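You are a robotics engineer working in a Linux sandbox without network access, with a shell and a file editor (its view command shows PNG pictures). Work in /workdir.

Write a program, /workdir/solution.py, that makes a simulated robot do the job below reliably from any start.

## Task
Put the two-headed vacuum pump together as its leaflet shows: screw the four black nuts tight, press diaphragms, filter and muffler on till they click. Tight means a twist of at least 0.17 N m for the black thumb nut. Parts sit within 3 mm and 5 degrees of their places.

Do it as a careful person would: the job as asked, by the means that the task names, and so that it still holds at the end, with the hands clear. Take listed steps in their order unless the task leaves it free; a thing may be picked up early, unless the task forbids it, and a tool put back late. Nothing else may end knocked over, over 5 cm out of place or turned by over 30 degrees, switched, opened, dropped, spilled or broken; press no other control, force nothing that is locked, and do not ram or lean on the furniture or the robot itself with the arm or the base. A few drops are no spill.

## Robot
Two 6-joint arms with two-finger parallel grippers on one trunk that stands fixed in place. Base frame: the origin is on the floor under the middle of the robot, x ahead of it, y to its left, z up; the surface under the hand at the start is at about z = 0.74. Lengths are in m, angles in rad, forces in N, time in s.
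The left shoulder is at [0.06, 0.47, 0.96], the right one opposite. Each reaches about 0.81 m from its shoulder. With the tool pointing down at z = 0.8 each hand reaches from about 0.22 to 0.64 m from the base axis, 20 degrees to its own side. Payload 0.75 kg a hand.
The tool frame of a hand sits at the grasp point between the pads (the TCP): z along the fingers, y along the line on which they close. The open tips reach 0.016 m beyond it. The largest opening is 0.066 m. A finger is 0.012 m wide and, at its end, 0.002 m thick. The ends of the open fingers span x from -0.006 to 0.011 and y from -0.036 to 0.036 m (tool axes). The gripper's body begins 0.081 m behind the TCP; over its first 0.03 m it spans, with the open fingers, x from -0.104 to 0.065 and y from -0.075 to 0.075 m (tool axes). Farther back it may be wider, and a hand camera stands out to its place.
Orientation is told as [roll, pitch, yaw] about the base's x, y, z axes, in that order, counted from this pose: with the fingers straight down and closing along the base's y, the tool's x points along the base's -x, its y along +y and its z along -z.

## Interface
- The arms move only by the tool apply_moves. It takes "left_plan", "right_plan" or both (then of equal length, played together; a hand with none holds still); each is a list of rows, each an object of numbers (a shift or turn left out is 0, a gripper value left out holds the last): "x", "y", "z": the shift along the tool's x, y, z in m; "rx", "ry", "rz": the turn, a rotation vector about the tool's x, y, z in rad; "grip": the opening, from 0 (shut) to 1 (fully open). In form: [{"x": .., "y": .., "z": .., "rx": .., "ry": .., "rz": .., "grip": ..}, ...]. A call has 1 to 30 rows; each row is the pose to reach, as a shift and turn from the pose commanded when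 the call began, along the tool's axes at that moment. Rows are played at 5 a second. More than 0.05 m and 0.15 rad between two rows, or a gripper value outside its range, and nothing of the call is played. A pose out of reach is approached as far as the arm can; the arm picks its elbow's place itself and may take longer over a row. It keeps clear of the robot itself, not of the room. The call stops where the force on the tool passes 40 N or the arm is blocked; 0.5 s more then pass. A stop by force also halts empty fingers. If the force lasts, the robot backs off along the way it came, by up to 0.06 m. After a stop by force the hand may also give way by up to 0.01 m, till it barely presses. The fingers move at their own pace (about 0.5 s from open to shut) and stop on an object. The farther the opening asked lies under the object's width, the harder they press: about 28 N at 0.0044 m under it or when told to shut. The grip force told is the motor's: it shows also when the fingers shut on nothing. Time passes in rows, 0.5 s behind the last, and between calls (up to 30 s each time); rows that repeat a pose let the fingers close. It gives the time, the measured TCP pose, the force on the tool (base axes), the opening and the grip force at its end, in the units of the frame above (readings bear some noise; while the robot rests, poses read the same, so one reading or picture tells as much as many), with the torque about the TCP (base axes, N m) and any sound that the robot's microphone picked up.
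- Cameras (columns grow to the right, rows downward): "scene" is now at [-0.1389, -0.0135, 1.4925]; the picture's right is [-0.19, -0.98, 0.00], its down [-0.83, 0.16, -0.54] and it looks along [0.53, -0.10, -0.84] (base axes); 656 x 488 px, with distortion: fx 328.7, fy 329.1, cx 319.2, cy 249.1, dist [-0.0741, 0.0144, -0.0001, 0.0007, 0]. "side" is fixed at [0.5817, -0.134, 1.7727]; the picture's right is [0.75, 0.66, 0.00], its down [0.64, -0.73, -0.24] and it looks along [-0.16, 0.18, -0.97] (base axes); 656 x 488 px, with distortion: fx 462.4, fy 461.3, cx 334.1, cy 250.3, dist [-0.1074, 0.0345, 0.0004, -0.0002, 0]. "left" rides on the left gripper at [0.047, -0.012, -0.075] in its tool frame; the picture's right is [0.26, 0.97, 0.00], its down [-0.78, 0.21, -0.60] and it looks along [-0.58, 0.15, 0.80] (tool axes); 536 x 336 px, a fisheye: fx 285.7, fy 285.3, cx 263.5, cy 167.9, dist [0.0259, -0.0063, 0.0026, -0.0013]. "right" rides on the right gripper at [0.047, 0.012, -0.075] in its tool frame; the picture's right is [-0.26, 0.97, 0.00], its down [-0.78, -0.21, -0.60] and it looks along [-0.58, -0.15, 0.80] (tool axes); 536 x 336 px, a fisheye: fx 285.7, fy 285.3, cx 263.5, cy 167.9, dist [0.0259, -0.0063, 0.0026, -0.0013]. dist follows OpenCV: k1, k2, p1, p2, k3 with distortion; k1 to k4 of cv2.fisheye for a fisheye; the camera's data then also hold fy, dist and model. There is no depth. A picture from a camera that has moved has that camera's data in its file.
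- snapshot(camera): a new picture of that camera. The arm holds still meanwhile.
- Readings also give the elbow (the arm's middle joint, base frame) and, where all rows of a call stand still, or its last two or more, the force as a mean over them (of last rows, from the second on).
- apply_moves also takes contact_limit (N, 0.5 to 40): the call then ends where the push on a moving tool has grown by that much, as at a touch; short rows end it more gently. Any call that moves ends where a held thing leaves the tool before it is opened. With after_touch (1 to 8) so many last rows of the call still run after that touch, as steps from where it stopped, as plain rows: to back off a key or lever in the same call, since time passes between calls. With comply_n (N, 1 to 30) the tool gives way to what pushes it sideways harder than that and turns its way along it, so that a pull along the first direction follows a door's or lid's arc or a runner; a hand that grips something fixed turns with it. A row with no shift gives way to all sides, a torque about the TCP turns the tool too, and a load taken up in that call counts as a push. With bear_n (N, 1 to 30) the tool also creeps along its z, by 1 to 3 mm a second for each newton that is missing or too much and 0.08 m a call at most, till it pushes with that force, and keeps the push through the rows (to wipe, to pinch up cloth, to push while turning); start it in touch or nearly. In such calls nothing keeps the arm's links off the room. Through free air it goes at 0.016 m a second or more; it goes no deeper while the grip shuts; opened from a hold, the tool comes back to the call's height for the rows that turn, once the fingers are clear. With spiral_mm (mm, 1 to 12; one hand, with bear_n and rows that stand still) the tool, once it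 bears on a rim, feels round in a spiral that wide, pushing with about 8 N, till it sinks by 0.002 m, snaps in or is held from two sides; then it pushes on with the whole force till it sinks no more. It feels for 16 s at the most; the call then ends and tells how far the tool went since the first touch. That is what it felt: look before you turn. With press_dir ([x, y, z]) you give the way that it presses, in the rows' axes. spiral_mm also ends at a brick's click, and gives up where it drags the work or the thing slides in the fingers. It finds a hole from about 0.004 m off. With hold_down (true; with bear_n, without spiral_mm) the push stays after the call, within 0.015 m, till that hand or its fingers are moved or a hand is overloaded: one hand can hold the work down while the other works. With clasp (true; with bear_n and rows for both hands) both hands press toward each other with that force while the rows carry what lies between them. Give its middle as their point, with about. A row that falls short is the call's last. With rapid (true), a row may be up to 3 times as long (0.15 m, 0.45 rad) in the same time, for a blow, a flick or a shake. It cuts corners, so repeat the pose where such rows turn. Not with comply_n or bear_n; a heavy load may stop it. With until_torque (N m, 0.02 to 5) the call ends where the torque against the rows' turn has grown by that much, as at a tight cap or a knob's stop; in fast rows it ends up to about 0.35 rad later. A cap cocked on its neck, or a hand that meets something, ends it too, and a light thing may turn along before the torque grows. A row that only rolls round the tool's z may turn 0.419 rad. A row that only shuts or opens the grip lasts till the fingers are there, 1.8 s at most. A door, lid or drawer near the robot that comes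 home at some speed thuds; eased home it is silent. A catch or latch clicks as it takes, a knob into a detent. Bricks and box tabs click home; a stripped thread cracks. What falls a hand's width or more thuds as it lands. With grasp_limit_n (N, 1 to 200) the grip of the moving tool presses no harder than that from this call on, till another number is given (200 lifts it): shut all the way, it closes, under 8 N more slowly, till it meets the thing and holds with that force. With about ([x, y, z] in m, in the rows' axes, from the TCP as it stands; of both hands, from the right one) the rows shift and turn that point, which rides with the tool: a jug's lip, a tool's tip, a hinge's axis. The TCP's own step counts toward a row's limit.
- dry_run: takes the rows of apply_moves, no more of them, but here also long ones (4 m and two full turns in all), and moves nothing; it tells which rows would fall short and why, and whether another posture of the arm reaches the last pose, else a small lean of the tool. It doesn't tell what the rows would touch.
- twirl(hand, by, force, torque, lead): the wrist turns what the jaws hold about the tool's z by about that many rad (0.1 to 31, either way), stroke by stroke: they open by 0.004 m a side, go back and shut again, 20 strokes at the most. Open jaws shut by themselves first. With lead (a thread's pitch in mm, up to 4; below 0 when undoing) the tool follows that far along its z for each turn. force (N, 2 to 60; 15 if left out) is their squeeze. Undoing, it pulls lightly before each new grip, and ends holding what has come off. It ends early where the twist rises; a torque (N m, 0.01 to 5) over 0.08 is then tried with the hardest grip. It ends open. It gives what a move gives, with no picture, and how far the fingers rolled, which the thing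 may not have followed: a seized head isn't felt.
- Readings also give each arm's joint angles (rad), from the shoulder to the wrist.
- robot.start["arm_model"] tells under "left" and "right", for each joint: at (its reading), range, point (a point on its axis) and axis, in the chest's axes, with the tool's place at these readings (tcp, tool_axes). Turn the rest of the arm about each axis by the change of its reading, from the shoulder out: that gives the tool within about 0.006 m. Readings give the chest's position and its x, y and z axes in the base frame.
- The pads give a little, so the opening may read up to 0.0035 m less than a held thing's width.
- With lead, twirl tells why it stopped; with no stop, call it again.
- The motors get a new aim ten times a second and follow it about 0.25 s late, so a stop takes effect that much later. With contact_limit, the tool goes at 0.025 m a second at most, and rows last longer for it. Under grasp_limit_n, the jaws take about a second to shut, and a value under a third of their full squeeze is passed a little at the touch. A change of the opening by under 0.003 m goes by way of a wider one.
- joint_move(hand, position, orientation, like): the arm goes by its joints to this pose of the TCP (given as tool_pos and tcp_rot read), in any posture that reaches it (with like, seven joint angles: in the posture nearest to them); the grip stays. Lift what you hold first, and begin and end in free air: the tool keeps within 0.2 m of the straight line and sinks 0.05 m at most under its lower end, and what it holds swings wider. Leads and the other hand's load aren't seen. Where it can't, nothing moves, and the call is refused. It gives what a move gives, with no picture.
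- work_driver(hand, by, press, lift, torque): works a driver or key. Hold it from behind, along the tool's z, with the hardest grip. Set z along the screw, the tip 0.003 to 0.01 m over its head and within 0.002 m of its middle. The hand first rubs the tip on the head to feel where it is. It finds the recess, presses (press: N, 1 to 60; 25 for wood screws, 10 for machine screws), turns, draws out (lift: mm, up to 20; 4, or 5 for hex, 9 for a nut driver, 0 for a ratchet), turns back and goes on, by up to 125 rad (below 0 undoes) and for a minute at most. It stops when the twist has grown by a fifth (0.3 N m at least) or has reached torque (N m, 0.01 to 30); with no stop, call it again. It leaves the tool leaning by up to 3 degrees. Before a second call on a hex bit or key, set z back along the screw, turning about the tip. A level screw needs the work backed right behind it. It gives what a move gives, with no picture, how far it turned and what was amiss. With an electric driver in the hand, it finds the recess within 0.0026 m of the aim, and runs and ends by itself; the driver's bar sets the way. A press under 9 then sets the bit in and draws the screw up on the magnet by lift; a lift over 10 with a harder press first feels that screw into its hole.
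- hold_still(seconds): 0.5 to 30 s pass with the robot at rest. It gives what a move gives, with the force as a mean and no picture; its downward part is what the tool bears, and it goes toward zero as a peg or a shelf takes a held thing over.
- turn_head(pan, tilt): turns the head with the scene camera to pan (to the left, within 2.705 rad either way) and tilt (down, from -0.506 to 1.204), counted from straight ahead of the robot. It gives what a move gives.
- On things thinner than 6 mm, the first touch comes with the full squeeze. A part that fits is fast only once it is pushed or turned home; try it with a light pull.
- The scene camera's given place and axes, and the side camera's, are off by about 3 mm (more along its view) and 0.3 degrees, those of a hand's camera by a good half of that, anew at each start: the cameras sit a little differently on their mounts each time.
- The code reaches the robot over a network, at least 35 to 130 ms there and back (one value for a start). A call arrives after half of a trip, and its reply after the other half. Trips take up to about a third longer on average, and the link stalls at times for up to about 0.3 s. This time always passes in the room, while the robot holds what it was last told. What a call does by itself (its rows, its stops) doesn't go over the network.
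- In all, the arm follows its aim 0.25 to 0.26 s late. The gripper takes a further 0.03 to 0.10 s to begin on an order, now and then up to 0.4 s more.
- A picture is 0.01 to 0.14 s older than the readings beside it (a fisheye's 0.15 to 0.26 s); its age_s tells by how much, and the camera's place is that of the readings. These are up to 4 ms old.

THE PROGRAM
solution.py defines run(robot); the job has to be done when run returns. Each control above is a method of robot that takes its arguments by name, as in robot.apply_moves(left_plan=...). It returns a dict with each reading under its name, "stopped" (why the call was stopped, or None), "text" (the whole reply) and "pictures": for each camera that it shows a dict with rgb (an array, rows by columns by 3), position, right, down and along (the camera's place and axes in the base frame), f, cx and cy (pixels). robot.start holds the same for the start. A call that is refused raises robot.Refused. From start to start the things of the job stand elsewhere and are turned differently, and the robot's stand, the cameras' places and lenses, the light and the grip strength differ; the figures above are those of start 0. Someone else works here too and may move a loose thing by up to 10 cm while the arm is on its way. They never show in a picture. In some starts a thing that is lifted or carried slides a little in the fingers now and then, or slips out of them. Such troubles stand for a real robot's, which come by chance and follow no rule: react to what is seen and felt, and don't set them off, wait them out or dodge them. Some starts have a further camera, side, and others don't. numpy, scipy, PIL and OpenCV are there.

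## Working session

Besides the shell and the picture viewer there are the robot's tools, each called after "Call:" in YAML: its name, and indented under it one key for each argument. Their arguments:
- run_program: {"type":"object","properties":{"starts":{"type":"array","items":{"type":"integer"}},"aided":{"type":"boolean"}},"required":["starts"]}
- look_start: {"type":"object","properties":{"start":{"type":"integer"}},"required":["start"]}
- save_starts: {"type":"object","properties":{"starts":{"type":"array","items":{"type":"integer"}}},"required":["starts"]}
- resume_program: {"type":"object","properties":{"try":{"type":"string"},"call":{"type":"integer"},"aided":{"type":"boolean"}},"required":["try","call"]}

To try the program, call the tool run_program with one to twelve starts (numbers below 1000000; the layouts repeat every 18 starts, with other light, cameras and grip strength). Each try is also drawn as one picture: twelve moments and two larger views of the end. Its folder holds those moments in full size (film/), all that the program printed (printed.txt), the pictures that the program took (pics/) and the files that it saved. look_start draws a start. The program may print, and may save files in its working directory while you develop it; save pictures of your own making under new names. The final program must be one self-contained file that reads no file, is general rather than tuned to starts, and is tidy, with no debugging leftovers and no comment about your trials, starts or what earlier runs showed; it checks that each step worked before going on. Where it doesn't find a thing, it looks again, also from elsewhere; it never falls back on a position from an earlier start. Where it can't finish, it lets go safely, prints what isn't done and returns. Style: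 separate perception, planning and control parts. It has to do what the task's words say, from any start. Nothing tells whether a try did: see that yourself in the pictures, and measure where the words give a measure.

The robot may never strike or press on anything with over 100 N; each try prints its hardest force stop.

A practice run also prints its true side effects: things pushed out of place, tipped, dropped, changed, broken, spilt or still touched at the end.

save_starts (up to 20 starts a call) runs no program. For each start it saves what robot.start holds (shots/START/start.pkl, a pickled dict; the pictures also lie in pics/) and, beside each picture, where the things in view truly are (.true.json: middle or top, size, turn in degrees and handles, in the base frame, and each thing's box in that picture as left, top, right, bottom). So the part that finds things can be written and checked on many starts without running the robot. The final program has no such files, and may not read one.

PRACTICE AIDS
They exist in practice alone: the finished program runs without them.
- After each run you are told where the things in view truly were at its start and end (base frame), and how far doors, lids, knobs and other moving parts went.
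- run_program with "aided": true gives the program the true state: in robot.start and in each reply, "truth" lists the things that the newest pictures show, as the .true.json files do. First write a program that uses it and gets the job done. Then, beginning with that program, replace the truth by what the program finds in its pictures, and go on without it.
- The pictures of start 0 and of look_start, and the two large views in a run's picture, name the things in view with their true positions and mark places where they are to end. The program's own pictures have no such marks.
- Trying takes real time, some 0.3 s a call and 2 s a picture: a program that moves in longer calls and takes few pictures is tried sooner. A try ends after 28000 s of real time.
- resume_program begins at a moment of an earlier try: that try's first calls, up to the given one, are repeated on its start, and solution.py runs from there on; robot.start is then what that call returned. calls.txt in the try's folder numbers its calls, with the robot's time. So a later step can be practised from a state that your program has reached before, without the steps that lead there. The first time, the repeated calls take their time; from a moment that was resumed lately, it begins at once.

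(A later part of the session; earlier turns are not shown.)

Call:
run_program:
  starts: [204,207,209,210,213,217,219,226,229,232,233,234]

```text
start 204: the program ran to its end; ended at 1417 s after 806 calls; force stops 0; side effects: none; picture: runs/050_start204/film.png
truly, at the start (base frame, m): valve plate middle [0.561, 0.147, 0.745], turned -93.0 degrees; blue pump head middle [0.494, -0.297, 0.752], turned -113.0 degrees; valve plate middle [0.581, -0.201, 0.745], turned -90.0 degrees; red pump head middle [0.511, 0.236, 0.752], turned -106.0 degrees; link pipe middle [0.431, -0.011, 0.753], turned -87.0 degrees; pump diaphragm middle [0.607, 0.218, 0.747], turned -90.0 degrees; black thumb nut middle [0.381, 0.047, 0.747], turned -78.0 degrees; black thumb nut middle [0.366, 0.115, 0.747], turned -63.0 degrees; pump diaphragm middle [0.668, -0.195, 0.747], turned -90.0 degrees; black thumb nut middle [0.378, -0.032, 0.747], turned -110.0 degrees; black thumb nut middle [0.368, -0.106, 0.747], turned -96.0 degrees; inlet filter middle [0.608, -0.278, 0.76], turned -99.0 degrees; exhaust muffler middle [0.669, 0.203, 0.755], turned -59.0 degrees; pump drive middle [0.54, -0.025, 0.79], turned -90.0 degrees
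truly, at the end (base frame, m): valve plate middle [0.54, 0.043, 0.811], turned -89.0 degrees; blue pump head middle [0.539, 0.043, 0.828], turned -89.0 degrees; valve plate middle [0.541, -0.097, 0.811], turned -88.0 degrees; red pump head middle [0.542, -0.097, 0.828], turned -88.0 degrees; link pipe middle [0.54, -0.027, 0.841], turned -89.0 degrees; pump diaphragm middle [0.54, 0.044, 0.808], turned -84.0 degrees; black thumb nut middle [0.5, 0.043, 0.835], turned -118.0 degrees; black thumb nut middle [0.58, 0.045, 0.835], turned -161.0 degrees; pump diaphragm middle [0.542, -0.096, 0.808], turned -44.0 degrees; black thumb nut middle [0.502, -0.097, 0.835], turned 134.0 degrees; black thumb nut middle [0.582, -0.095, 0.835], turned -104.0 degrees; inlet filter middle [0.538, 0.059, 0.851], turned -28.0 degrees; exhaust muffler middle [0.542, -0.113, 0.847], turned -136.0 degrees; ejector silencer middle [0.43, -0.575, 0.754], turned -90.0 degrees; cup stem middle [0.56, -0.445, 0.769], turned 90.0 degrees; cup stem middle [0.56, -0.485, 0.769], turned 90.0 degrees
red head: the red pump head slipped out of the fingers; trying again.
red head: the red pump head is no longer where it was; trying again.
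The pump is put together.

start 207: the program ran to its end; ended at 1328 s after 749 calls; force stops 0; side effects: none; picture: runs/050_start207/film.png
truly, at the start (base frame, m): valve plate middle [0.55, 0.146, 0.745], turned -85.0 degrees; blue pump head middle [0.52, -0.281, 0.752], turned -89.0 degrees; valve plate middle [0.522, -0.196, 0.745], turned -78.0 degrees; red pump head middle [0.46, 0.23, 0.752], turned -86.0 degrees; link pipe middle [0.394, -0.023, 0.753], turned -69.0 degrees; pump diaphragm middle [0.646, 0.119, 0.747], turned -116.0 degrees; black thumb nut middle [0.437, 0.089, 0.747], turned -89.0 degrees; black thumb nut middle [0.351, 0.084, 0.747], turned -104.0 degrees; pump diaphragm middle [0.649, -0.104, 0.747], turned -76.0 degrees; black thumb nut middle [0.417, -0.122, 0.747], turned -86.0 degrees; black thumb nut middle [0.408, -0.197, 0.747], turned -86.0 degrees; inlet filter middle [0.63, -0.18, 0.76], turned -75.0 degrees; exhaust muffler middle [0.684, 0.234, 0.755], turned -110.0 degrees; pump drive middle [0.54, -0.025, 0.79], turned -90.0 degrees
truly, at the end (base frame, m): valve plate middle [0.538, 0.044, 0.811], turned -90.0 degrees; blue pump head middle [0.538, 0.044, 0.828], turned -90.0 degrees; valve plate middle [0.538, -0.095, 0.811], turned -90.0 degrees; red pump head middle [0.538, -0.095, 0.828], turned -90.0 degrees; link pipe middle [0.538, -0.026, 0.841], turned -90.0 degrees; pump diaphragm middle [0.539, 0.045, 0.808], turned -157.0 degrees; black thumb nut middle [0.579, 0.045, 0.835], turned -72.0 degrees; black thumb nut middle [0.499, 0.045, 0.835], turned -153.0 degrees; pump diaphragm middle [0.539, -0.095, 0.808], turned -65.0 degrees; black thumb nut middle [0.499, -0.095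, 0.835], turned -134.0 degrees; black thumb nut middle [0.579, -0.095, 0.835], turned -81.0 degrees; inlet filter middle [0.538, 0.06, 0.851], turned -95.0 degrees; exhaust muffler middle [0.538, -0.111, 0.847], turned 170.0 degrees; ejector silencer middle [0.43, -0.575, 0.754], turned -90.0 degrees; cup stem middle [0.56, -0.445, 0.769], turned 90.0 degrees; cup stem middle [0.56, -0.485, 0.769], turned 90.0 degrees
The pump is put together.

start 209: the program ran to its end; ended at 1438 s after 860 calls; force stops 0; side effects: none; picture: runs/050_start209/film.png
truly, at the start (base frame, m): valve plate middle [0.529, 0.131, 0.745], turned -95.0 degrees; blue pump head middle [0.573, -0.281, 0.752], turned -103.0 degrees; valve plate middle [0.568, -0.178, 0.745], turned -89.0 degrees; red pump head middle [0.564, 0.236, 0.752], turned -103.0 degrees; link pipe middle [0.413, -0.01, 0.753], turned -104.0 degrees; pump diaphragm middle [0.665, 0.102, 0.747], turned -83.0 degrees; black thumb nut middle [0.429, 0.092, 0.747], turned -88.0 degrees; black thumb nut middle [0.41, 0.182, 0.747], turned -81.0 degrees; pump diaphragm middle [0.668, -0.164, 0.747], turned -104.0 degrees; black thumb nut middle [0.359, -0.107, 0.747], turned -88.0 degrees; black thumb nut middle [0.442, -0.154, 0.747], turned -91.0 degrees; inlet filter middle [0.693, -0.308, 0.76], turned -98.0 degrees; exhaust muffler middle [0.719, 0.231, 0.755], turned -83.0 degrees; pump drive middle [0.54, -0.025, 0.79], turned -90.0 degrees
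truly, at the end (base frame, m): valve plate middle [0.539, 0.044, 0.811], turned 91.0 degrees; blue pump head middle [0.539, 0.044, 0.828], turned -89.0 degrees; valve plate middle [0.541, -0.095, 0.811], turned -89.0 degrees; red pump head middle [0.54, -0.096, 0.828], turned -88.0 degrees; link pipe middle [0.539, -0.026, 0.841], turned -90.0 degrees; pump diaphragm middle [0.54, 0.045, 0.808], turned -131.0 degrees; black thumb nut middle [0.5, 0.044, 0.835], turned -117.0 degrees; black thumb nut middle [0.58, 0.045, 0.835], turned -161.0 degrees; pump diaphragm middle [0.541, -0.095, 0.808], turned -59.0 degrees; black thumb nut middle [0.501, -0.096, 0.835], turned -143.0 degrees; black thumb nut middle [0.581, -0.095, 0.835], turned -161.0 degrees; inlet filter middle [0.538, 0.06, 0.851], turned -98.0 degrees; exhaust muffler middle [0.54, -0.112, 0.847], turned -174.0 degrees; ejector silencer middle [0.43, -0.575, 0.754], turned -90.0 degrees; cup stem middle [0.56, -0.445, 0.769], turned 90.0 degrees; cup stem middle [0.56, -0.485, 0.769], turned 90.0 degrees
truly, parts that move: light switch rocker turns from -7 (shut) to 7 (open) degrees: 7 at the start, 7 to 7 on the way, 7 at the end
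left diaphragm: the pump diaphragm is no longer where it was; trying again.
link pipe: the pump drive is no longer where it was; trying again.
The pump is put together.

start 210: the program ran to its end; ended at 1326 s after 755 calls; force stops 0; side effects: none; picture: runs/050_start210/film.png
truly, at the start (base frame, m): valve plate middle [0.542, 0.153, 0.745], turned -100.0 degrees; blue pump head middle [0.507, -0.283, 0.752], turned -98.0 degrees; valve plate middle [0.519, -0.201, 0.745], turned -86.0 degrees; red pump head middle [0.57, 0.243, 0.752], turned -81.0 degrees; link pipe middle [0.443, -0.04, 0.753], turned -88.0 degrees; pump diaphragm middle [0.64, 0.161, 0.747], turned -94.0 degrees; black thumb nut middle [0.341, -0.016, 0.747], turned -115.0 degrees; black thumb nut middle [0.439, 0.068, 0.747], turned -93.0 degrees; pump diaphragm middle [0.67, -0.189, 0.747], turned -82.0 degrees; black thumb nut middle [0.395, -0.126, 0.747], turned -60.0 degrees; black thumb nut middle [0.306, -0.064, 0.747], turned -64.0 degrees; inlet filter middle [0.606, -0.307, 0.76], turned -122.0 degrees; exhaust muffler middle [0.664, 0.254, 0.755], turned -76.0 degrees; pump drive middle [0.54, -0.025, 0.79], turned -90.0 degrees
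truly, at the end (base frame, m): valve plate middle [0.54, 0.043, 0.811], turned -90.0 degrees; blue pump head middle [0.539, 0.043, 0.828], turned -90.0 degrees; valve plate middle [0.538, -0.096, 0.811], turned -89.0 degrees; red pump head middle [0.539, -0.096, 0.828], turned -89.0 degrees; link pipe middle [0.538, -0.027, 0.841], turned -90.0 degrees; pump diaphragm middle [0.54, 0.044, 0.808], turned -134.0 degrees; black thumb nut middle [0.5, 0.044, 0.835], turned -150.0 degrees; black thumb nut middle [0.58, 0.043, 0.835], turned -156.0 degrees; pump diaphragm middle [0.539, -0.096, 0.808], turned -36.0 degrees; black thumb nut middle [0.579, -0.097, 0.835], turned -152.0 degrees; black thumb nut middle [0.499, -0.096, 0.835], turned -106.0 degrees; inlet filter middle [0.539, 0.059, 0.851], turned -51.0 degrees; exhaust muffler middle [0.539, -0.112, 0.847], turned -133.0 degrees; ejector silencer middle [0.43, -0.575, 0.754], turned -90.0 degrees; cup stem middle [0.56, -0.445, 0.769], turned 90.0 degrees; cup stem middle [0.56, -0.485, 0.769], turned 90.0 degrees
link pipe: the link pipe is no longer where it was; trying again.
The pump is put together.

start 213: the program ran to its end; ended at 1359 s after 798 calls; force stops 0; side effects: none; picture: runs/050_start213/film.png
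truly, at the start (base frame, m): valve plate middle [0.566, 0.152, 0.745], turned -93.0 degrees; blue pump head middle [0.557, -0.31, 0.752], turned -83.0 degrees; valve plate middle [0.548, -0.2, 0.745], turned -112.0 degrees; red pump head middle [0.573, 0.244, 0.752], turned -80.0 degrees; link pipe middle [0.415, -0.017, 0.753], turned -82.0 degrees; pump diaphragm middle [0.665, 0.139, 0.747], turned -86.0 degrees; black thumb nut middle [0.391, 0.09, 0.747], turned -120.0 degrees; black thumb nut middle [0.346, 0.108, 0.747], turned -94.0 degrees; pump diaphragm middle [0.661, -0.162, 0.747], turned -112.0 degrees; black thumb nut middle [0.4, -0.112, 0.747], turned -118.0 degrees; black thumb nut middle [0.46, -0.236, 0.747], turned -72.0 degrees; inlet filter middle [0.641, -0.325, 0.76], turned -93.0 degrees; exhaust muffler middle [0.682, 0.251, 0.755], turned -113.0 degrees; pump drive middle [0.54, -0.025, 0.79], turned -90.0 degrees
truly, at the end (base frame, m): valve plate middle [0.539, 0.044, 0.811], turned -90.0 degrees; blue pump head middle [0.54, 0.044, 0.828], turned -90.0 degrees; valve plate middle [0.539, -0.096, 0.811], turned -90.0 degrees; red pump head middle [0.539, -0.095, 0.828], turned -89.0 degrees; link pipe middle [0.539, -0.026, 0.841], turned -91.0 degrees; pump diaphragm middle [0.54, 0.045, 0.808], turned -127.0 degrees; black thumb nut middle [0.58, 0.044, 0.835], turned 173.0 degrees; black thumb nut middle [0.5, 0.045, 0.835], turned -150.0 degrees; pump diaphragm middle [0.539, -0.095, 0.808], turned -73.0 degrees; black thumb nut middle [0.499, -0.095, 0.835], turned 136.0 degrees; black thumb nut middle [0.579, -0.096, 0.835], turned -149.0 degrees; inlet filter middle [0.54, 0.06, 0.851], turned -98.0 degrees; exhaust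 muffler middle [0.539, -0.111, 0.847], turned 170.0 degrees; ejector silencer middle [0.43, -0.575, 0.754], turned -90.0 degrees; cup stem middle [0.56, -0.445, 0.769], turned 90.0 degrees; cup stem middle [0.56, -0.485, 0.769], turned 90.0 degrees
left valve plate: the valve plate slipped out of the fingers; trying again.
The pump is put together.

start 217: the program ran to its end; ended at 1386 s after 784 calls; force stops 0; side effects: none; picture: runs/050_start217/film.png
truly, at the start (base frame, m): valve plate middle [0.532, 0.132, 0.745], turned -92.0 degrees; blue pump head middle [0.51, -0.309, 0.752], turned -103.0 degrees; valve plate middle [0.535, -0.211, 0.745], turned -70.0 degrees; red pump head middle [0.534, 0.237, 0.752], turned -82.0 degrees; link pipe middle [0.405, -0.034, 0.753], turned -84.0 degrees; pump diaphragm middle [0.668, 0.112, 0.747], turned -74.0 degrees; black thumb nut middle [0.366, 0.068, 0.747], turned -98.0 degrees; black thumb nut middle [0.439, 0.155, 0.747], turned -99.0 degrees; pump diaphragm middle [0.65, -0.146, 0.747], turned -109.0 degrees; black thumb nut middle [0.353, -0.056, 0.747], turned -96.0 degrees; black thumb nut middle [0.325, -0.123, 0.747], turned -89.0 degrees; inlet filter middle [0.616, -0.333, 0.76], turned -118.0 degrees; exhaust muffler middle [0.625, 0.212, 0.755], turned -84.0 degrees; pump drive middle [0.54, -0.025, 0.79], turned -90.0 degrees; cup stem middle [0.56, -0.445, 0.769], turned 90.0 degrees
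truly, at the end (base frame, m): valve plate middle [0.537, 0.042, 0.811], turned -92.0 degrees; blue pump head middle [0.537, 0.041, 0.828], turned -92.0 degrees; valve plate middle [0.531, -0.097, 0.811], turned -92.0 degrees; red pump head middle [0.531, -0.098, 0.828], turned -92.0 degrees; link pipe middle [0.534, -0.028, 0.841], turned -93.0 degrees; pump diaphragm middle [0.538, 0.042, 0.808], turned -117.0 degrees; black thumb nut middle [0.498, 0.044, 0.835], turned -173.0 degrees; black thumb nut middle [0.578, 0.04, 0.835], turned -176.0 degrees; pump diaphragm middle [0.532, -0.098, 0.808], turned -88.0 degrees; black thumb nut middle [0.492, -0.096, 0.835], turned -150.0 degrees; black thumb nut middle [0.572, -0.099, 0.835], turned 120.0 degrees; inlet filter middle [0.538, 0.057, 0.851], turned -127.0 degrees; exhaust muffler middle [0.53, -0.114, 0.847], turned -130.0 degrees; ejector silencer middle [0.43, -0.575, 0.754], turned -90.0 degrees; cup stem middle [0.56, -0.445, 0.769], turned 90.0 degrees; cup stem middle [0.56, -0.485, 0.769], turned 90.0 degrees
The pump is put together.

start 219: the program ran to its end; ended at 1607 s after 906 calls; force stops 0; side effects: none; picture: runs/050_start219/film.png
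truly, at the start (base frame, m): valve plate middle [0.566, 0.133, 0.745], turned -85.0 degrees; blue pump head middle [0.511, -0.325, 0.752], turned -103.0 degrees; valve plate middle [0.548, -0.225, 0.745], turned -104.0 degrees; red pump head middle [0.455, 0.22, 0.752], turned -86.0 degrees; link pipe middle [0.389, -0.008, 0.753], turned -78.0 degrees; pump diaphragm middle [0.661, 0.103, 0.747], turned -100.0 degrees; black thumb nut middle [0.478, 0.141, 0.747], turned -71.0 degrees; black thumb nut middle [0.376, 0.107, 0.747], turned -123.0 degrees; pump diaphragm middle [0.662, -0.206, 0.747], turned -78.0 degrees; black thumb nut middle [0.444, -0.098, 0.747], turned -70.0 degrees; black thumb nut middle [0.36, -0.14, 0.747], turned -120.0 degrees; inlet filter middle [0.63, -0.326, 0.76], turned -111.0 degrees; exhaust muffler middle [0.632, 0.251, 0.755], turned -84.0 degrees; pump drive middle [0.54, -0.025, 0.79], turned -90.0 degrees
truly, at the end (base frame, m): valve plate middle [0.54, 0.044, 0.811], turned 90.0 degrees; blue pump head middle [0.539, 0.044, 0.828], turned -90.0 degrees; valve plate middle [0.539, -0.095, 0.811], turned -91.0 degrees; red pump head middle [0.538, -0.095, 0.828], turned -89.0 degrees; link pipe middle [0.538, -0.026, 0.841], turned -91.0 degrees; pump diaphragm middle [0.54, 0.045, 0.808], turned -132.0 degrees; black thumb nut middle [0.58, 0.045, 0.835], turned -101.0 degrees; black thumb nut middle [0.5, 0.045, 0.835], turned 112.0 degrees; pump diaphragm middle [0.539, -0.095, 0.808], turned -79.0 degrees; black thumb nut middle [0.579, -0.095, 0.835], turned -94.0 degrees; black thumb nut middle [0.499, -0.095, 0.835], turned 179.0 degrees; inlet filter middle [0.539, 0.06, 0.851], turned -42.0 degrees; exhaust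 muffler middle [0.539, -0.111, 0.847], turned -141.0 degrees; ejector silencer middle [0.43, -0.575, 0.754], turned -90.0 degrees; cup stem middle [0.56, -0.445, 0.769], turned 90.0 degrees; cup stem middle [0.56, -0.485, 0.769], turned 90.0 degrees
right diaphragm: the pump diaphragm is no longer where it was; trying again.
red head: the red pump head slipped out of the fingers; trying again.
red head: the red pump head slipped out of the fingers; trying again.
blue head: the blue pump head slipped out of the fingers; trying again.
The pump is put together.

start 226: the program ran to its end; ended at 1406 s after 821 calls; force stops 0; side effects: none; picture: runs/050_start226/film.png
truly, at the start (base frame, m): valve plate middle [0.55, 0.144, 0.745], turned -88.0 degrees; blue pump head middle [0.58, -0.322, 0.752], turned -121.0 degrees; valve plate middle [0.525, -0.192, 0.745], turned -87.0 degrees; red pump head middle [0.531, 0.235, 0.752], turned -79.0 degrees; link pipe middle [0.434, -0.031, 0.753], turned -68.0 degrees; pump diaphragm middle [0.655, 0.157, 0.747], turned -98.0 degrees; black thumb nut middle [0.377, 0.088, 0.747], turned -95.0 degrees; black thumb nut middle [0.308, 0.01, 0.747], turned -52.0 degrees; pump diaphragm middle [0.648, -0.097, 0.747], turned -96.0 degrees; black thumb nut middle [0.364, -0.028, 0.747], turned -112.0 degrees; black thumb nut middle [0.411, -0.232, 0.747], turned -106.0 degrees; inlet filter middle [0.735, -0.266, 0.76], turned -95.0 degrees; exhaust muffler middle [0.632, 0.268, 0.755], turned -82.0 degrees; pump drive middle [0.54, -0.025, 0.79], turned -90.0 degrees
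truly, at the end (base frame, m): valve plate middle [0.522, 0.07, 0.811], turned -91.0 degrees; blue pump head middle [0.523, 0.07, 0.828], turned -90.0 degrees; valve plate middle [0.52, -0.071, 0.811], turned -91.0 degrees; red pump head middle [0.52, -0.07, 0.828], turned -89.0 degrees; link pipe middle [0.521, -0.001, 0.841], turned -91.0 degrees; pump diaphragm middle [0.523, 0.07, 0.808], turned -143.0 degrees; black thumb nut middle [0.563, 0.069, 0.835], turned -73.0 degrees; black thumb nut middle [0.481, -0.07, 0.835], turned -85.0 degrees; pump diaphragm middle [0.521, -0.07, 0.808], turned -75.0 degrees; black thumb nut middle [0.483, 0.07, 0.835], turned -145.0 degrees; black thumb nut middle [0.561, -0.071, 0.835], turned -77.0 degrees; inlet filter middle [0.523, 0.086, 0.851], turned -36.0 degrees; exhaust muffler middle [0.52, -0.086, 0.847], turned -138.0 degrees; ejector silencer middle [0.43, -0.575, 0.754], turned -90.0 degrees; cup stem middle [0.56, -0.445, 0.769], turned 90.0 degrees; cup stem middle [0.56, -0.485, 0.769], turned 90.0 degrees
The pump is put together.

start 229: the program ran to its end; ended at 1425 s after 839 calls; force stops 0; side effects: none; picture: runs/050_start229/film.png
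truly, at the start (base frame, m): valve plate middle [0.531, 0.133, 0.745], turned -88.0 degrees; blue pump head middle [0.543, -0.291, 0.752], turned -120.0 degrees; valve plate middle [0.552, -0.193, 0.745], turned -83.0 degrees; red pump head middle [0.575, 0.224, 0.752], turned -102.0 degrees; link pipe middle [0.442, -0.018, 0.753], turned -75.0 degrees; pump diaphragm middle [0.642, 0.139, 0.747], turned -74.0 degrees; black thumb nut middle [0.339, -0.028, 0.747], turned -80.0 degrees; black thumb nut middle [0.326, 0.066, 0.747], turned -106.0 degrees; pump diaphragm middle [0.633, -0.103, 0.747], turned -92.0 degrees; black thumb nut middle [0.384, -0.145, 0.747], turned -105.0 degrees; black thumb nut middle [0.362, -0.084, 0.747], turned -84.0 degrees; inlet filter middle [0.662, -0.223, 0.76], turned -86.0 degrees; exhaust muffler middle [0.695, 0.259, 0.755], turned -93.0 degrees; pump drive middle [0.54, -0.025, 0.79], turned -90.0 degrees
truly, at the end (base frame, m): valve plate middle [0.524, 0.059, 0.811], turned -90.0 degrees; blue pump head middle [0.525, 0.058, 0.828], turned -90.0 degrees; valve plate middle [0.523, -0.081, 0.811], turned -90.0 degrees; red pump head middle [0.523, -0.082, 0.828], turned -90.0 degrees; link pipe middle [0.523, -0.012, 0.841], turned -91.0 degrees; pump diaphragm middle [0.524, 0.059, 0.808], turned -113.0 degrees; black thumb nut middle [0.484, 0.059, 0.835], turned -97.0 degrees; black thumb nut middle [0.564, 0.059, 0.835], turned -176.0 degrees; pump diaphragm middle [0.524, -0.081, 0.808], turned -79.0 degrees; black thumb nut middle [0.564, -0.081, 0.835], turned -96.0 degrees; black thumb nut middle [0.484, -0.081, 0.835], turned -133.0 degrees; inlet filter middle [0.525, 0.074, 0.851], turned -31.0 degrees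; exhaust muffler middle [0.523, -0.098, 0.847], turned -116.0 degrees; ejector silencer middle [0.43, -0.575, 0.754], turned -90.0 degrees; cup stem middle [0.56, -0.445, 0.769], turned 90.0 degrees; cup stem middle [0.56, -0.485, 0.769], turned 90.0 degrees
link pipe: the link pipe is no longer where it was; trying again.
The pump is put together.

start 232: the program ran to its end; ended at 1434 s after 811 calls; force stops 0; side effects: none; picture: runs/050_start232/film.png
truly, at the start (base frame, m): valve plate middle [0.561, 0.151, 0.745], turned -87.0 degrees; blue pump head middle [0.547, -0.283, 0.752], turned -91.0 degrees; valve plate middle [0.525, -0.181, 0.745], turned -97.0 degrees; red pump head middle [0.472, 0.253, 0.752], turned -91.0 degrees; link pipe middle [0.431, -0.029, 0.753], turned -67.0 degrees; pump diaphragm middle [0.636, 0.07, 0.747], turned -79.0 degrees; black thumb nut middle [0.476, 0.143, 0.747], turned -100.0 degrees; black thumb nut middle [0.358, 0.088, 0.747], turned -121.0 degrees; pump diaphragm middle [0.666, -0.2, 0.747], turned -90.0 degrees; black thumb nut middle [0.358, -0.062, 0.747], turned -88.0 degrees; black thumb nut middle [0.413, -0.153, 0.747], turned -120.0 degrees; inlet filter middle [0.633, -0.31, 0.76], turned -64.0 degrees; exhaust muffler middle [0.613, 0.261, 0.755], turned -82.0 degrees; pump drive middle [0.54, -0.025, 0.79], turned -90.0 degrees
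truly, at the end (base frame, m): valve plate middle [0.54, 0.045, 0.811], turned -90.0 degrees; blue pump head middle [0.54, 0.045, 0.828], turned -90.0 degrees; valve plate middle [0.539, -0.094, 0.811], turned -90.0 degrees; red pump head middle [0.539, -0.095, 0.828], turned -89.0 degrees; link pipe middle [0.539, -0.024, 0.841], turned -91.0 degrees; pump diaphragm middle [0.539, 0.046, 0.808], turned -90.0 degrees; black thumb nut middle [0.579, 0.046, 0.835], turned 168.0 degrees; black thumb nut middle [0.499, 0.046, 0.835], turned -176.0 degrees; pump diaphragm middle [0.54, -0.094, 0.808], turned -45.0 degrees; black thumb nut middle [0.5, -0.094, 0.835], turned -134.0 degrees; black thumb nut middle [0.58, -0.094, 0.835], turned -128.0 degrees; inlet filter middle [0.54, 0.061, 0.851], turned 9.0 degrees; exhaust muffler middle [0.539, -0.111, 0.847], turned -140.0 degrees; ejector silencer middle [0.43, -0.575, 0.754], turned -90.0 degrees; cup stem middle [0.56, -0.445, 0.769], turned 90.0 degrees; cup stem middle [0.56, -0.485, 0.769], turned 90.0 degrees
The pump is put together.

start 233: the program ran to its end; ended at 1387 s after 772 calls; force stops 0; side effects: none; picture: runs/050_start233/film.png
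truly, at the start (base frame, m): valve plate middle [0.578, 0.137, 0.745], turned -93.0 degrees; blue pump head middle [0.479, -0.288, 0.752], turned -104.0 degrees; valve plate middle [0.541, -0.185, 0.745], turned -99.0 degrees; red pump head middle [0.566, 0.234, 0.752], turned -111.0 degrees; link pipe middle [0.439, -0.014, 0.753], turned -86.0 degrees; pump diaphragm middle [0.674, 0.103, 0.747], turned -85.0 degrees; black thumb nut middle [0.486, 0.118, 0.747], turned -77.0 degrees; black thumb nut middle [0.342, 0.101, 0.747], turned -64.0 degrees; pump diaphragm middle [0.658, -0.18, 0.747], turned -76.0 degrees; black thumb nut middle [0.382, -0.138, 0.747], turned -76.0 degrees; black thumb nut middle [0.384, -0.053, 0.747], turned -63.0 degrees; inlet filter middle [0.583, -0.325, 0.76], turned -114.0 degrees; exhaust muffler middle [0.667, 0.173, 0.755], turned -77.0 degrees; pump drive middle [0.54, -0.025, 0.79], turned -90.0 degrees
truly, at the end (base frame, m): valve plate middle [0.539, 0.044, 0.811], turned -89.0 degrees; blue pump head middle [0.539, 0.043, 0.828], turned -90.0 degrees; valve plate middle [0.54, -0.095, 0.811], turned 90.0 degrees; red pump head middle [0.54, -0.096, 0.828], turned -88.0 degrees; link pipe middle [0.539, -0.027, 0.841], turned -89.0 degrees; pump diaphragm middle [0.54, 0.044, 0.808], turned -118.0 degrees; black thumb nut middle [0.58, 0.044, 0.835], turned -67.0 degrees; black thumb nut middle [0.5, 0.044, 0.835], turned -75.0 degrees; pump diaphragm middle [0.54, -0.096, 0.808], turned -30.0 degrees; black thumb nut middle [0.58, -0.096, 0.835], turned 141.0 degrees; black thumb nut middle [0.5, -0.096, 0.835], turned -161.0 degrees; inlet filter middle [0.539, 0.059, 0.851], turned -120.0 degrees; exhaust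 muffler middle [0.541, -0.112, 0.847], turned -82.0 degrees; ejector silencer middle [0.43, -0.575, 0.754], turned -90.0 degrees; cup stem middle [0.56, -0.445, 0.769], turned 90.0 degrees; cup stem middle [0.56, -0.485, 0.769], turned 90.0 degrees
The pump is put together.

start 234: the program ran to its end; ended at 1412 s after 827 calls; force stops 0; side effects: none; picture: runs/050_start234/film.png
truly, at the start (base frame, m): valve plate middle [0.576, 0.18, 0.745], turned -80.0 degrees; blue pump head middle [0.501, -0.281, 0.752], turned -69.0 degrees; valve plate middle [0.539, -0.184, 0.745], turned -87.0 degrees; red pump head middle [0.45, 0.224, 0.752], turned -92.0 degrees; link pipe middle [0.443, -0.018, 0.753], turned -90.0 degrees; pump diaphragm middle [0.668, 0.145, 0.747], turned -90.0 degrees; black thumb nut middle [0.367, 0.07, 0.747], turned -114.0 degrees; black thumb nut middle [0.449, 0.146, 0.747], turned -57.0 degrees; pump diaphragm middle [0.662, -0.094, 0.747], turned -116.0 degrees; black thumb nut middle [0.361, -0.104, 0.747], turned -77.0 degrees; black thumb nut middle [0.425, -0.155, 0.747], turned -90.0 degrees; inlet filter middle [0.649, -0.21, 0.76], turned -104.0 degrees; exhaust muffler middle [0.664, 0.228, 0.755], turned -58.0 degrees; pump drive middle [0.54, -0.025, 0.79], turned -90.0 degrees
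truly, at the end (base frame, m): valve plate middle [0.534, 0.073, 0.811], turned -93.0 degrees; blue pump head middle [0.533, 0.073, 0.828], turned -92.0 degrees; valve plate middle [0.525, -0.066, 0.811], turned -92.0 degrees; red pump head middle [0.525, -0.067, 0.828], turned -93.0 degrees; link pipe middle [0.529, 0.003, 0.841], turned -94.0 degrees; pump diaphragm middle [0.534, 0.073, 0.808], turned -143.0 degrees; black thumb nut middle [0.494, 0.076, 0.835], turned -146.0 degrees; black thumb nut middle [0.574, 0.071, 0.835], turned -55.0 degrees; pump diaphragm middle [0.526, -0.066, 0.808], turned -87.0 degrees; black thumb nut middle [0.486, -0.064, 0.835], turned -115.0 degrees; black thumb nut middle [0.566, -0.069, 0.835], turned -76.0 degrees; inlet filter middle [0.534, 0.089, 0.851], turned -54.0 degrees; exhaust muffler middle [0.524, -0.083, 0.847], turned -87.0 degrees; ejector silencer middle [0.43, -0.575, 0.754], turned -90.0 degrees; cup stem middle [0.56, -0.445, 0.769], turned 90.0 degrees; cup stem middle [0.56, -0.485, 0.769], turned 90.0 degrees
The pump is put together.
```

```bash
cd /workdir; ls runs/050_start213/pics | grep png | sed -n 20,62p | tr '\n' ' '; ls runs/050_start213/film; python3 - <<'EOF'
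import cv2,glob,numpy as np
F=sorted(glob.glob('/workdir/runs/050_start213/pics/*.png'))[30:54]
T=[cv2.putText(cv2.resize(cv2.imread(f),(268,168)),f.split('/')[-1][:-4],(3,14),0,.45,(0,255,255),1) for f in F]
cv2.imwrite('/workdir/dev/out/a.png',np.vstack([np.hstack(T[i:i+6]) for i in range(0,24,6)]))
EOF
```

```text
070_right.png 072_right.png 078_right.png 083_right.png 085_right.png 097_right.png 102_right.png 104_right.png 107_right.png 113_right.png 118_right.png 120_right.png 132_right.png 138_left.png 140_left.png 145_left.png 149_left.png 153_left.png 157_scene.png 160_left.png 162_left.png 168_left.png 173_left.png 178_left.png 180_left.png 188_left.png 191_left.png 194_left.png 197_left.png 200_left.png 205_left.png 210_left.png 217_right.png 219_right.png 221_right.png 225_right.png 229_right.png 231_right.png 242_right.png 245_right.png 247_right.png 251_right.png 256_right.png 00_0s.png
01_45s.png
02_84s.png
03_139s.png
04_206s.png
05_320s.png
06_445s.png
07_615s.png
08_759s.png
09_941s.png
10_1103s.png
11_1359s.png
```

View /workdir/dev/out/a.png

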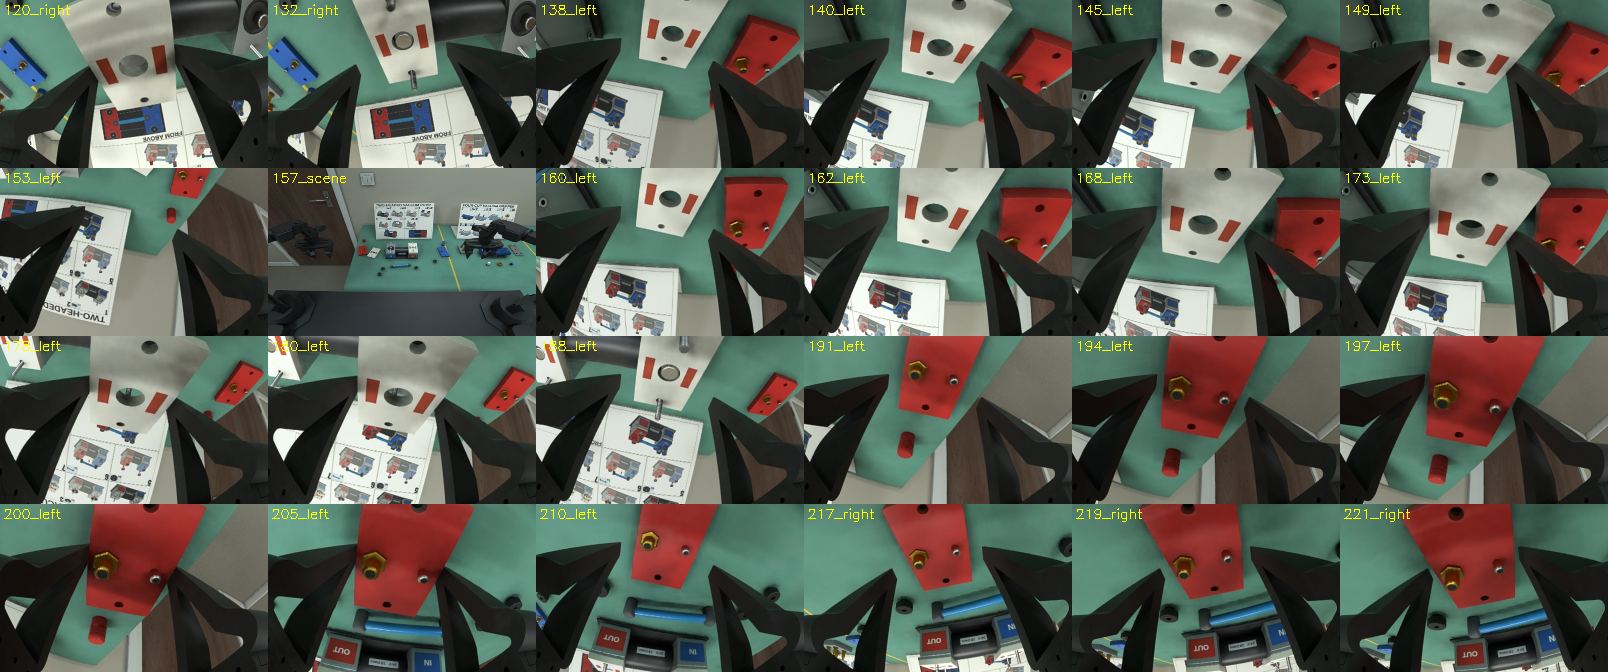

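```bash
cd /workdir; python3 - <<'EOF'
import cv2,glob,numpy as np
T=[]
for r in sorted(glob.glob('/workdir/runs/049_*')+glob.glob('/workdir/runs/050_*')):
    a=cv2.imread(sorted(glob.glob(r+'/film/*.png'))[-1]); h,w=a.shape[:2]
    c=a[int(h*.40):int(h*.60),int(w*.37):int(w*.60)]
    T.append(cv2.putText(cv2.resize(c,(280,182),interpolation=cv2.INTER_CUBIC),r[-3:],(3,176),0,.55,(0,255,255),2))
cv2.imwrite('/workdir/dev/out/a.png',np.vstack([np.hstack(T[i:i+6]) for i in range(0,24,6)]))
EOF
cmp solution.py runs/050_start234/solution.py && cmp solution.py runs/049_start200/solution.py && echo "solution.py is the tested file"; echo slips $(cat runs/049_*/printed.txt runs/050_*/printed.txt | grep -c slipped) in $(grep -l slipped runs/049_*/printed.txt runs/050_*/printed.txt | wc -l); echo moved $(grep -lE "the (pump diaphragm|valve plate|red pump head|blue pump head|black thumb nut|link pipe) is no longer" runs/049_*/printed.txt runs/050_*/printed.txt | wc -l); echo done $(grep -l "put together" runs/049_*/printed.txt runs/050_*/printed.txt | wc -l); grep -niE "start [0-9]|trial|debug|todo|earlier" solution.py
```

```text
solution.py is the tested file
slips 7 in 5
moved 12
done 24
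```

View /workdir/dev/out/a.png

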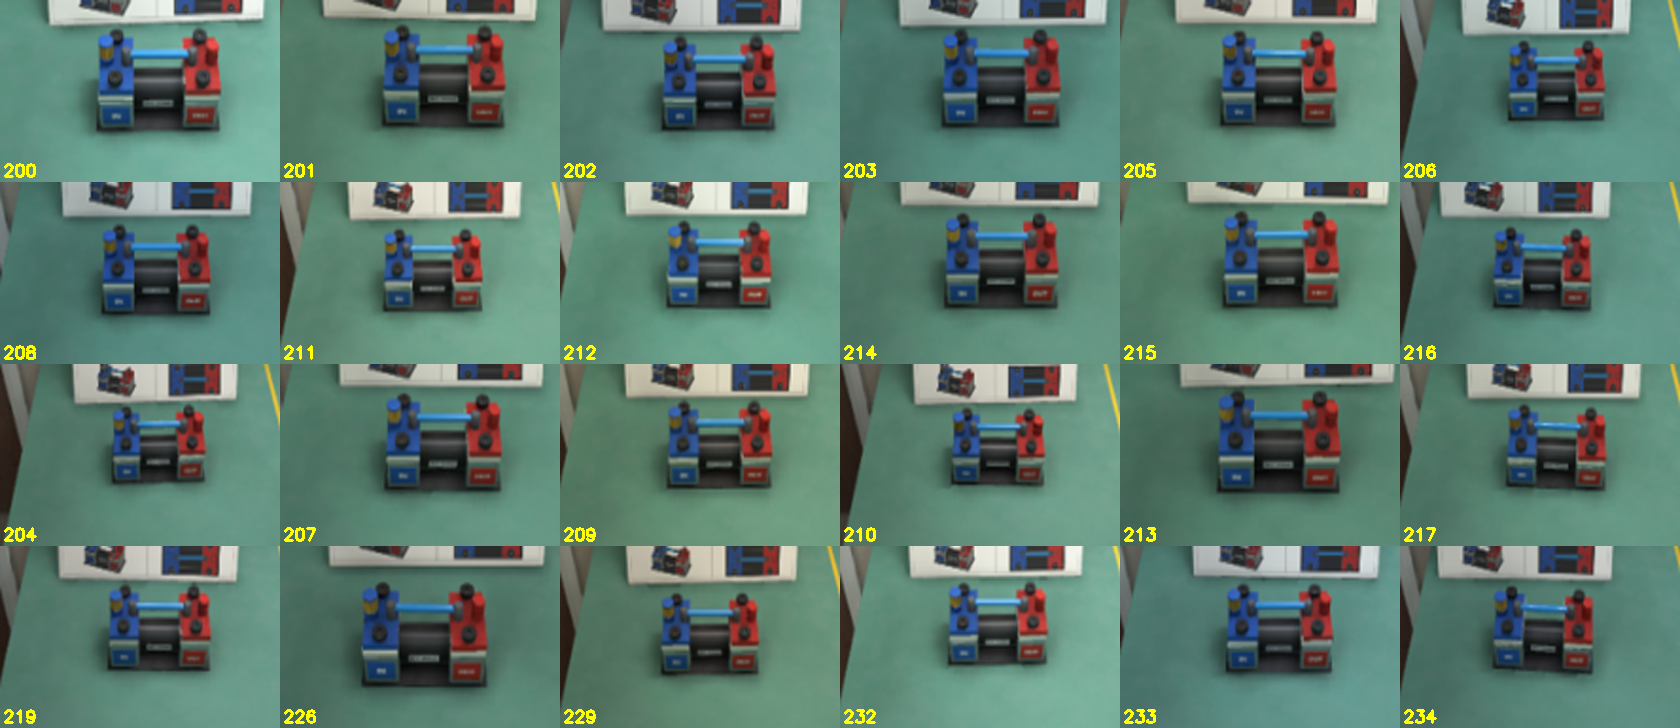

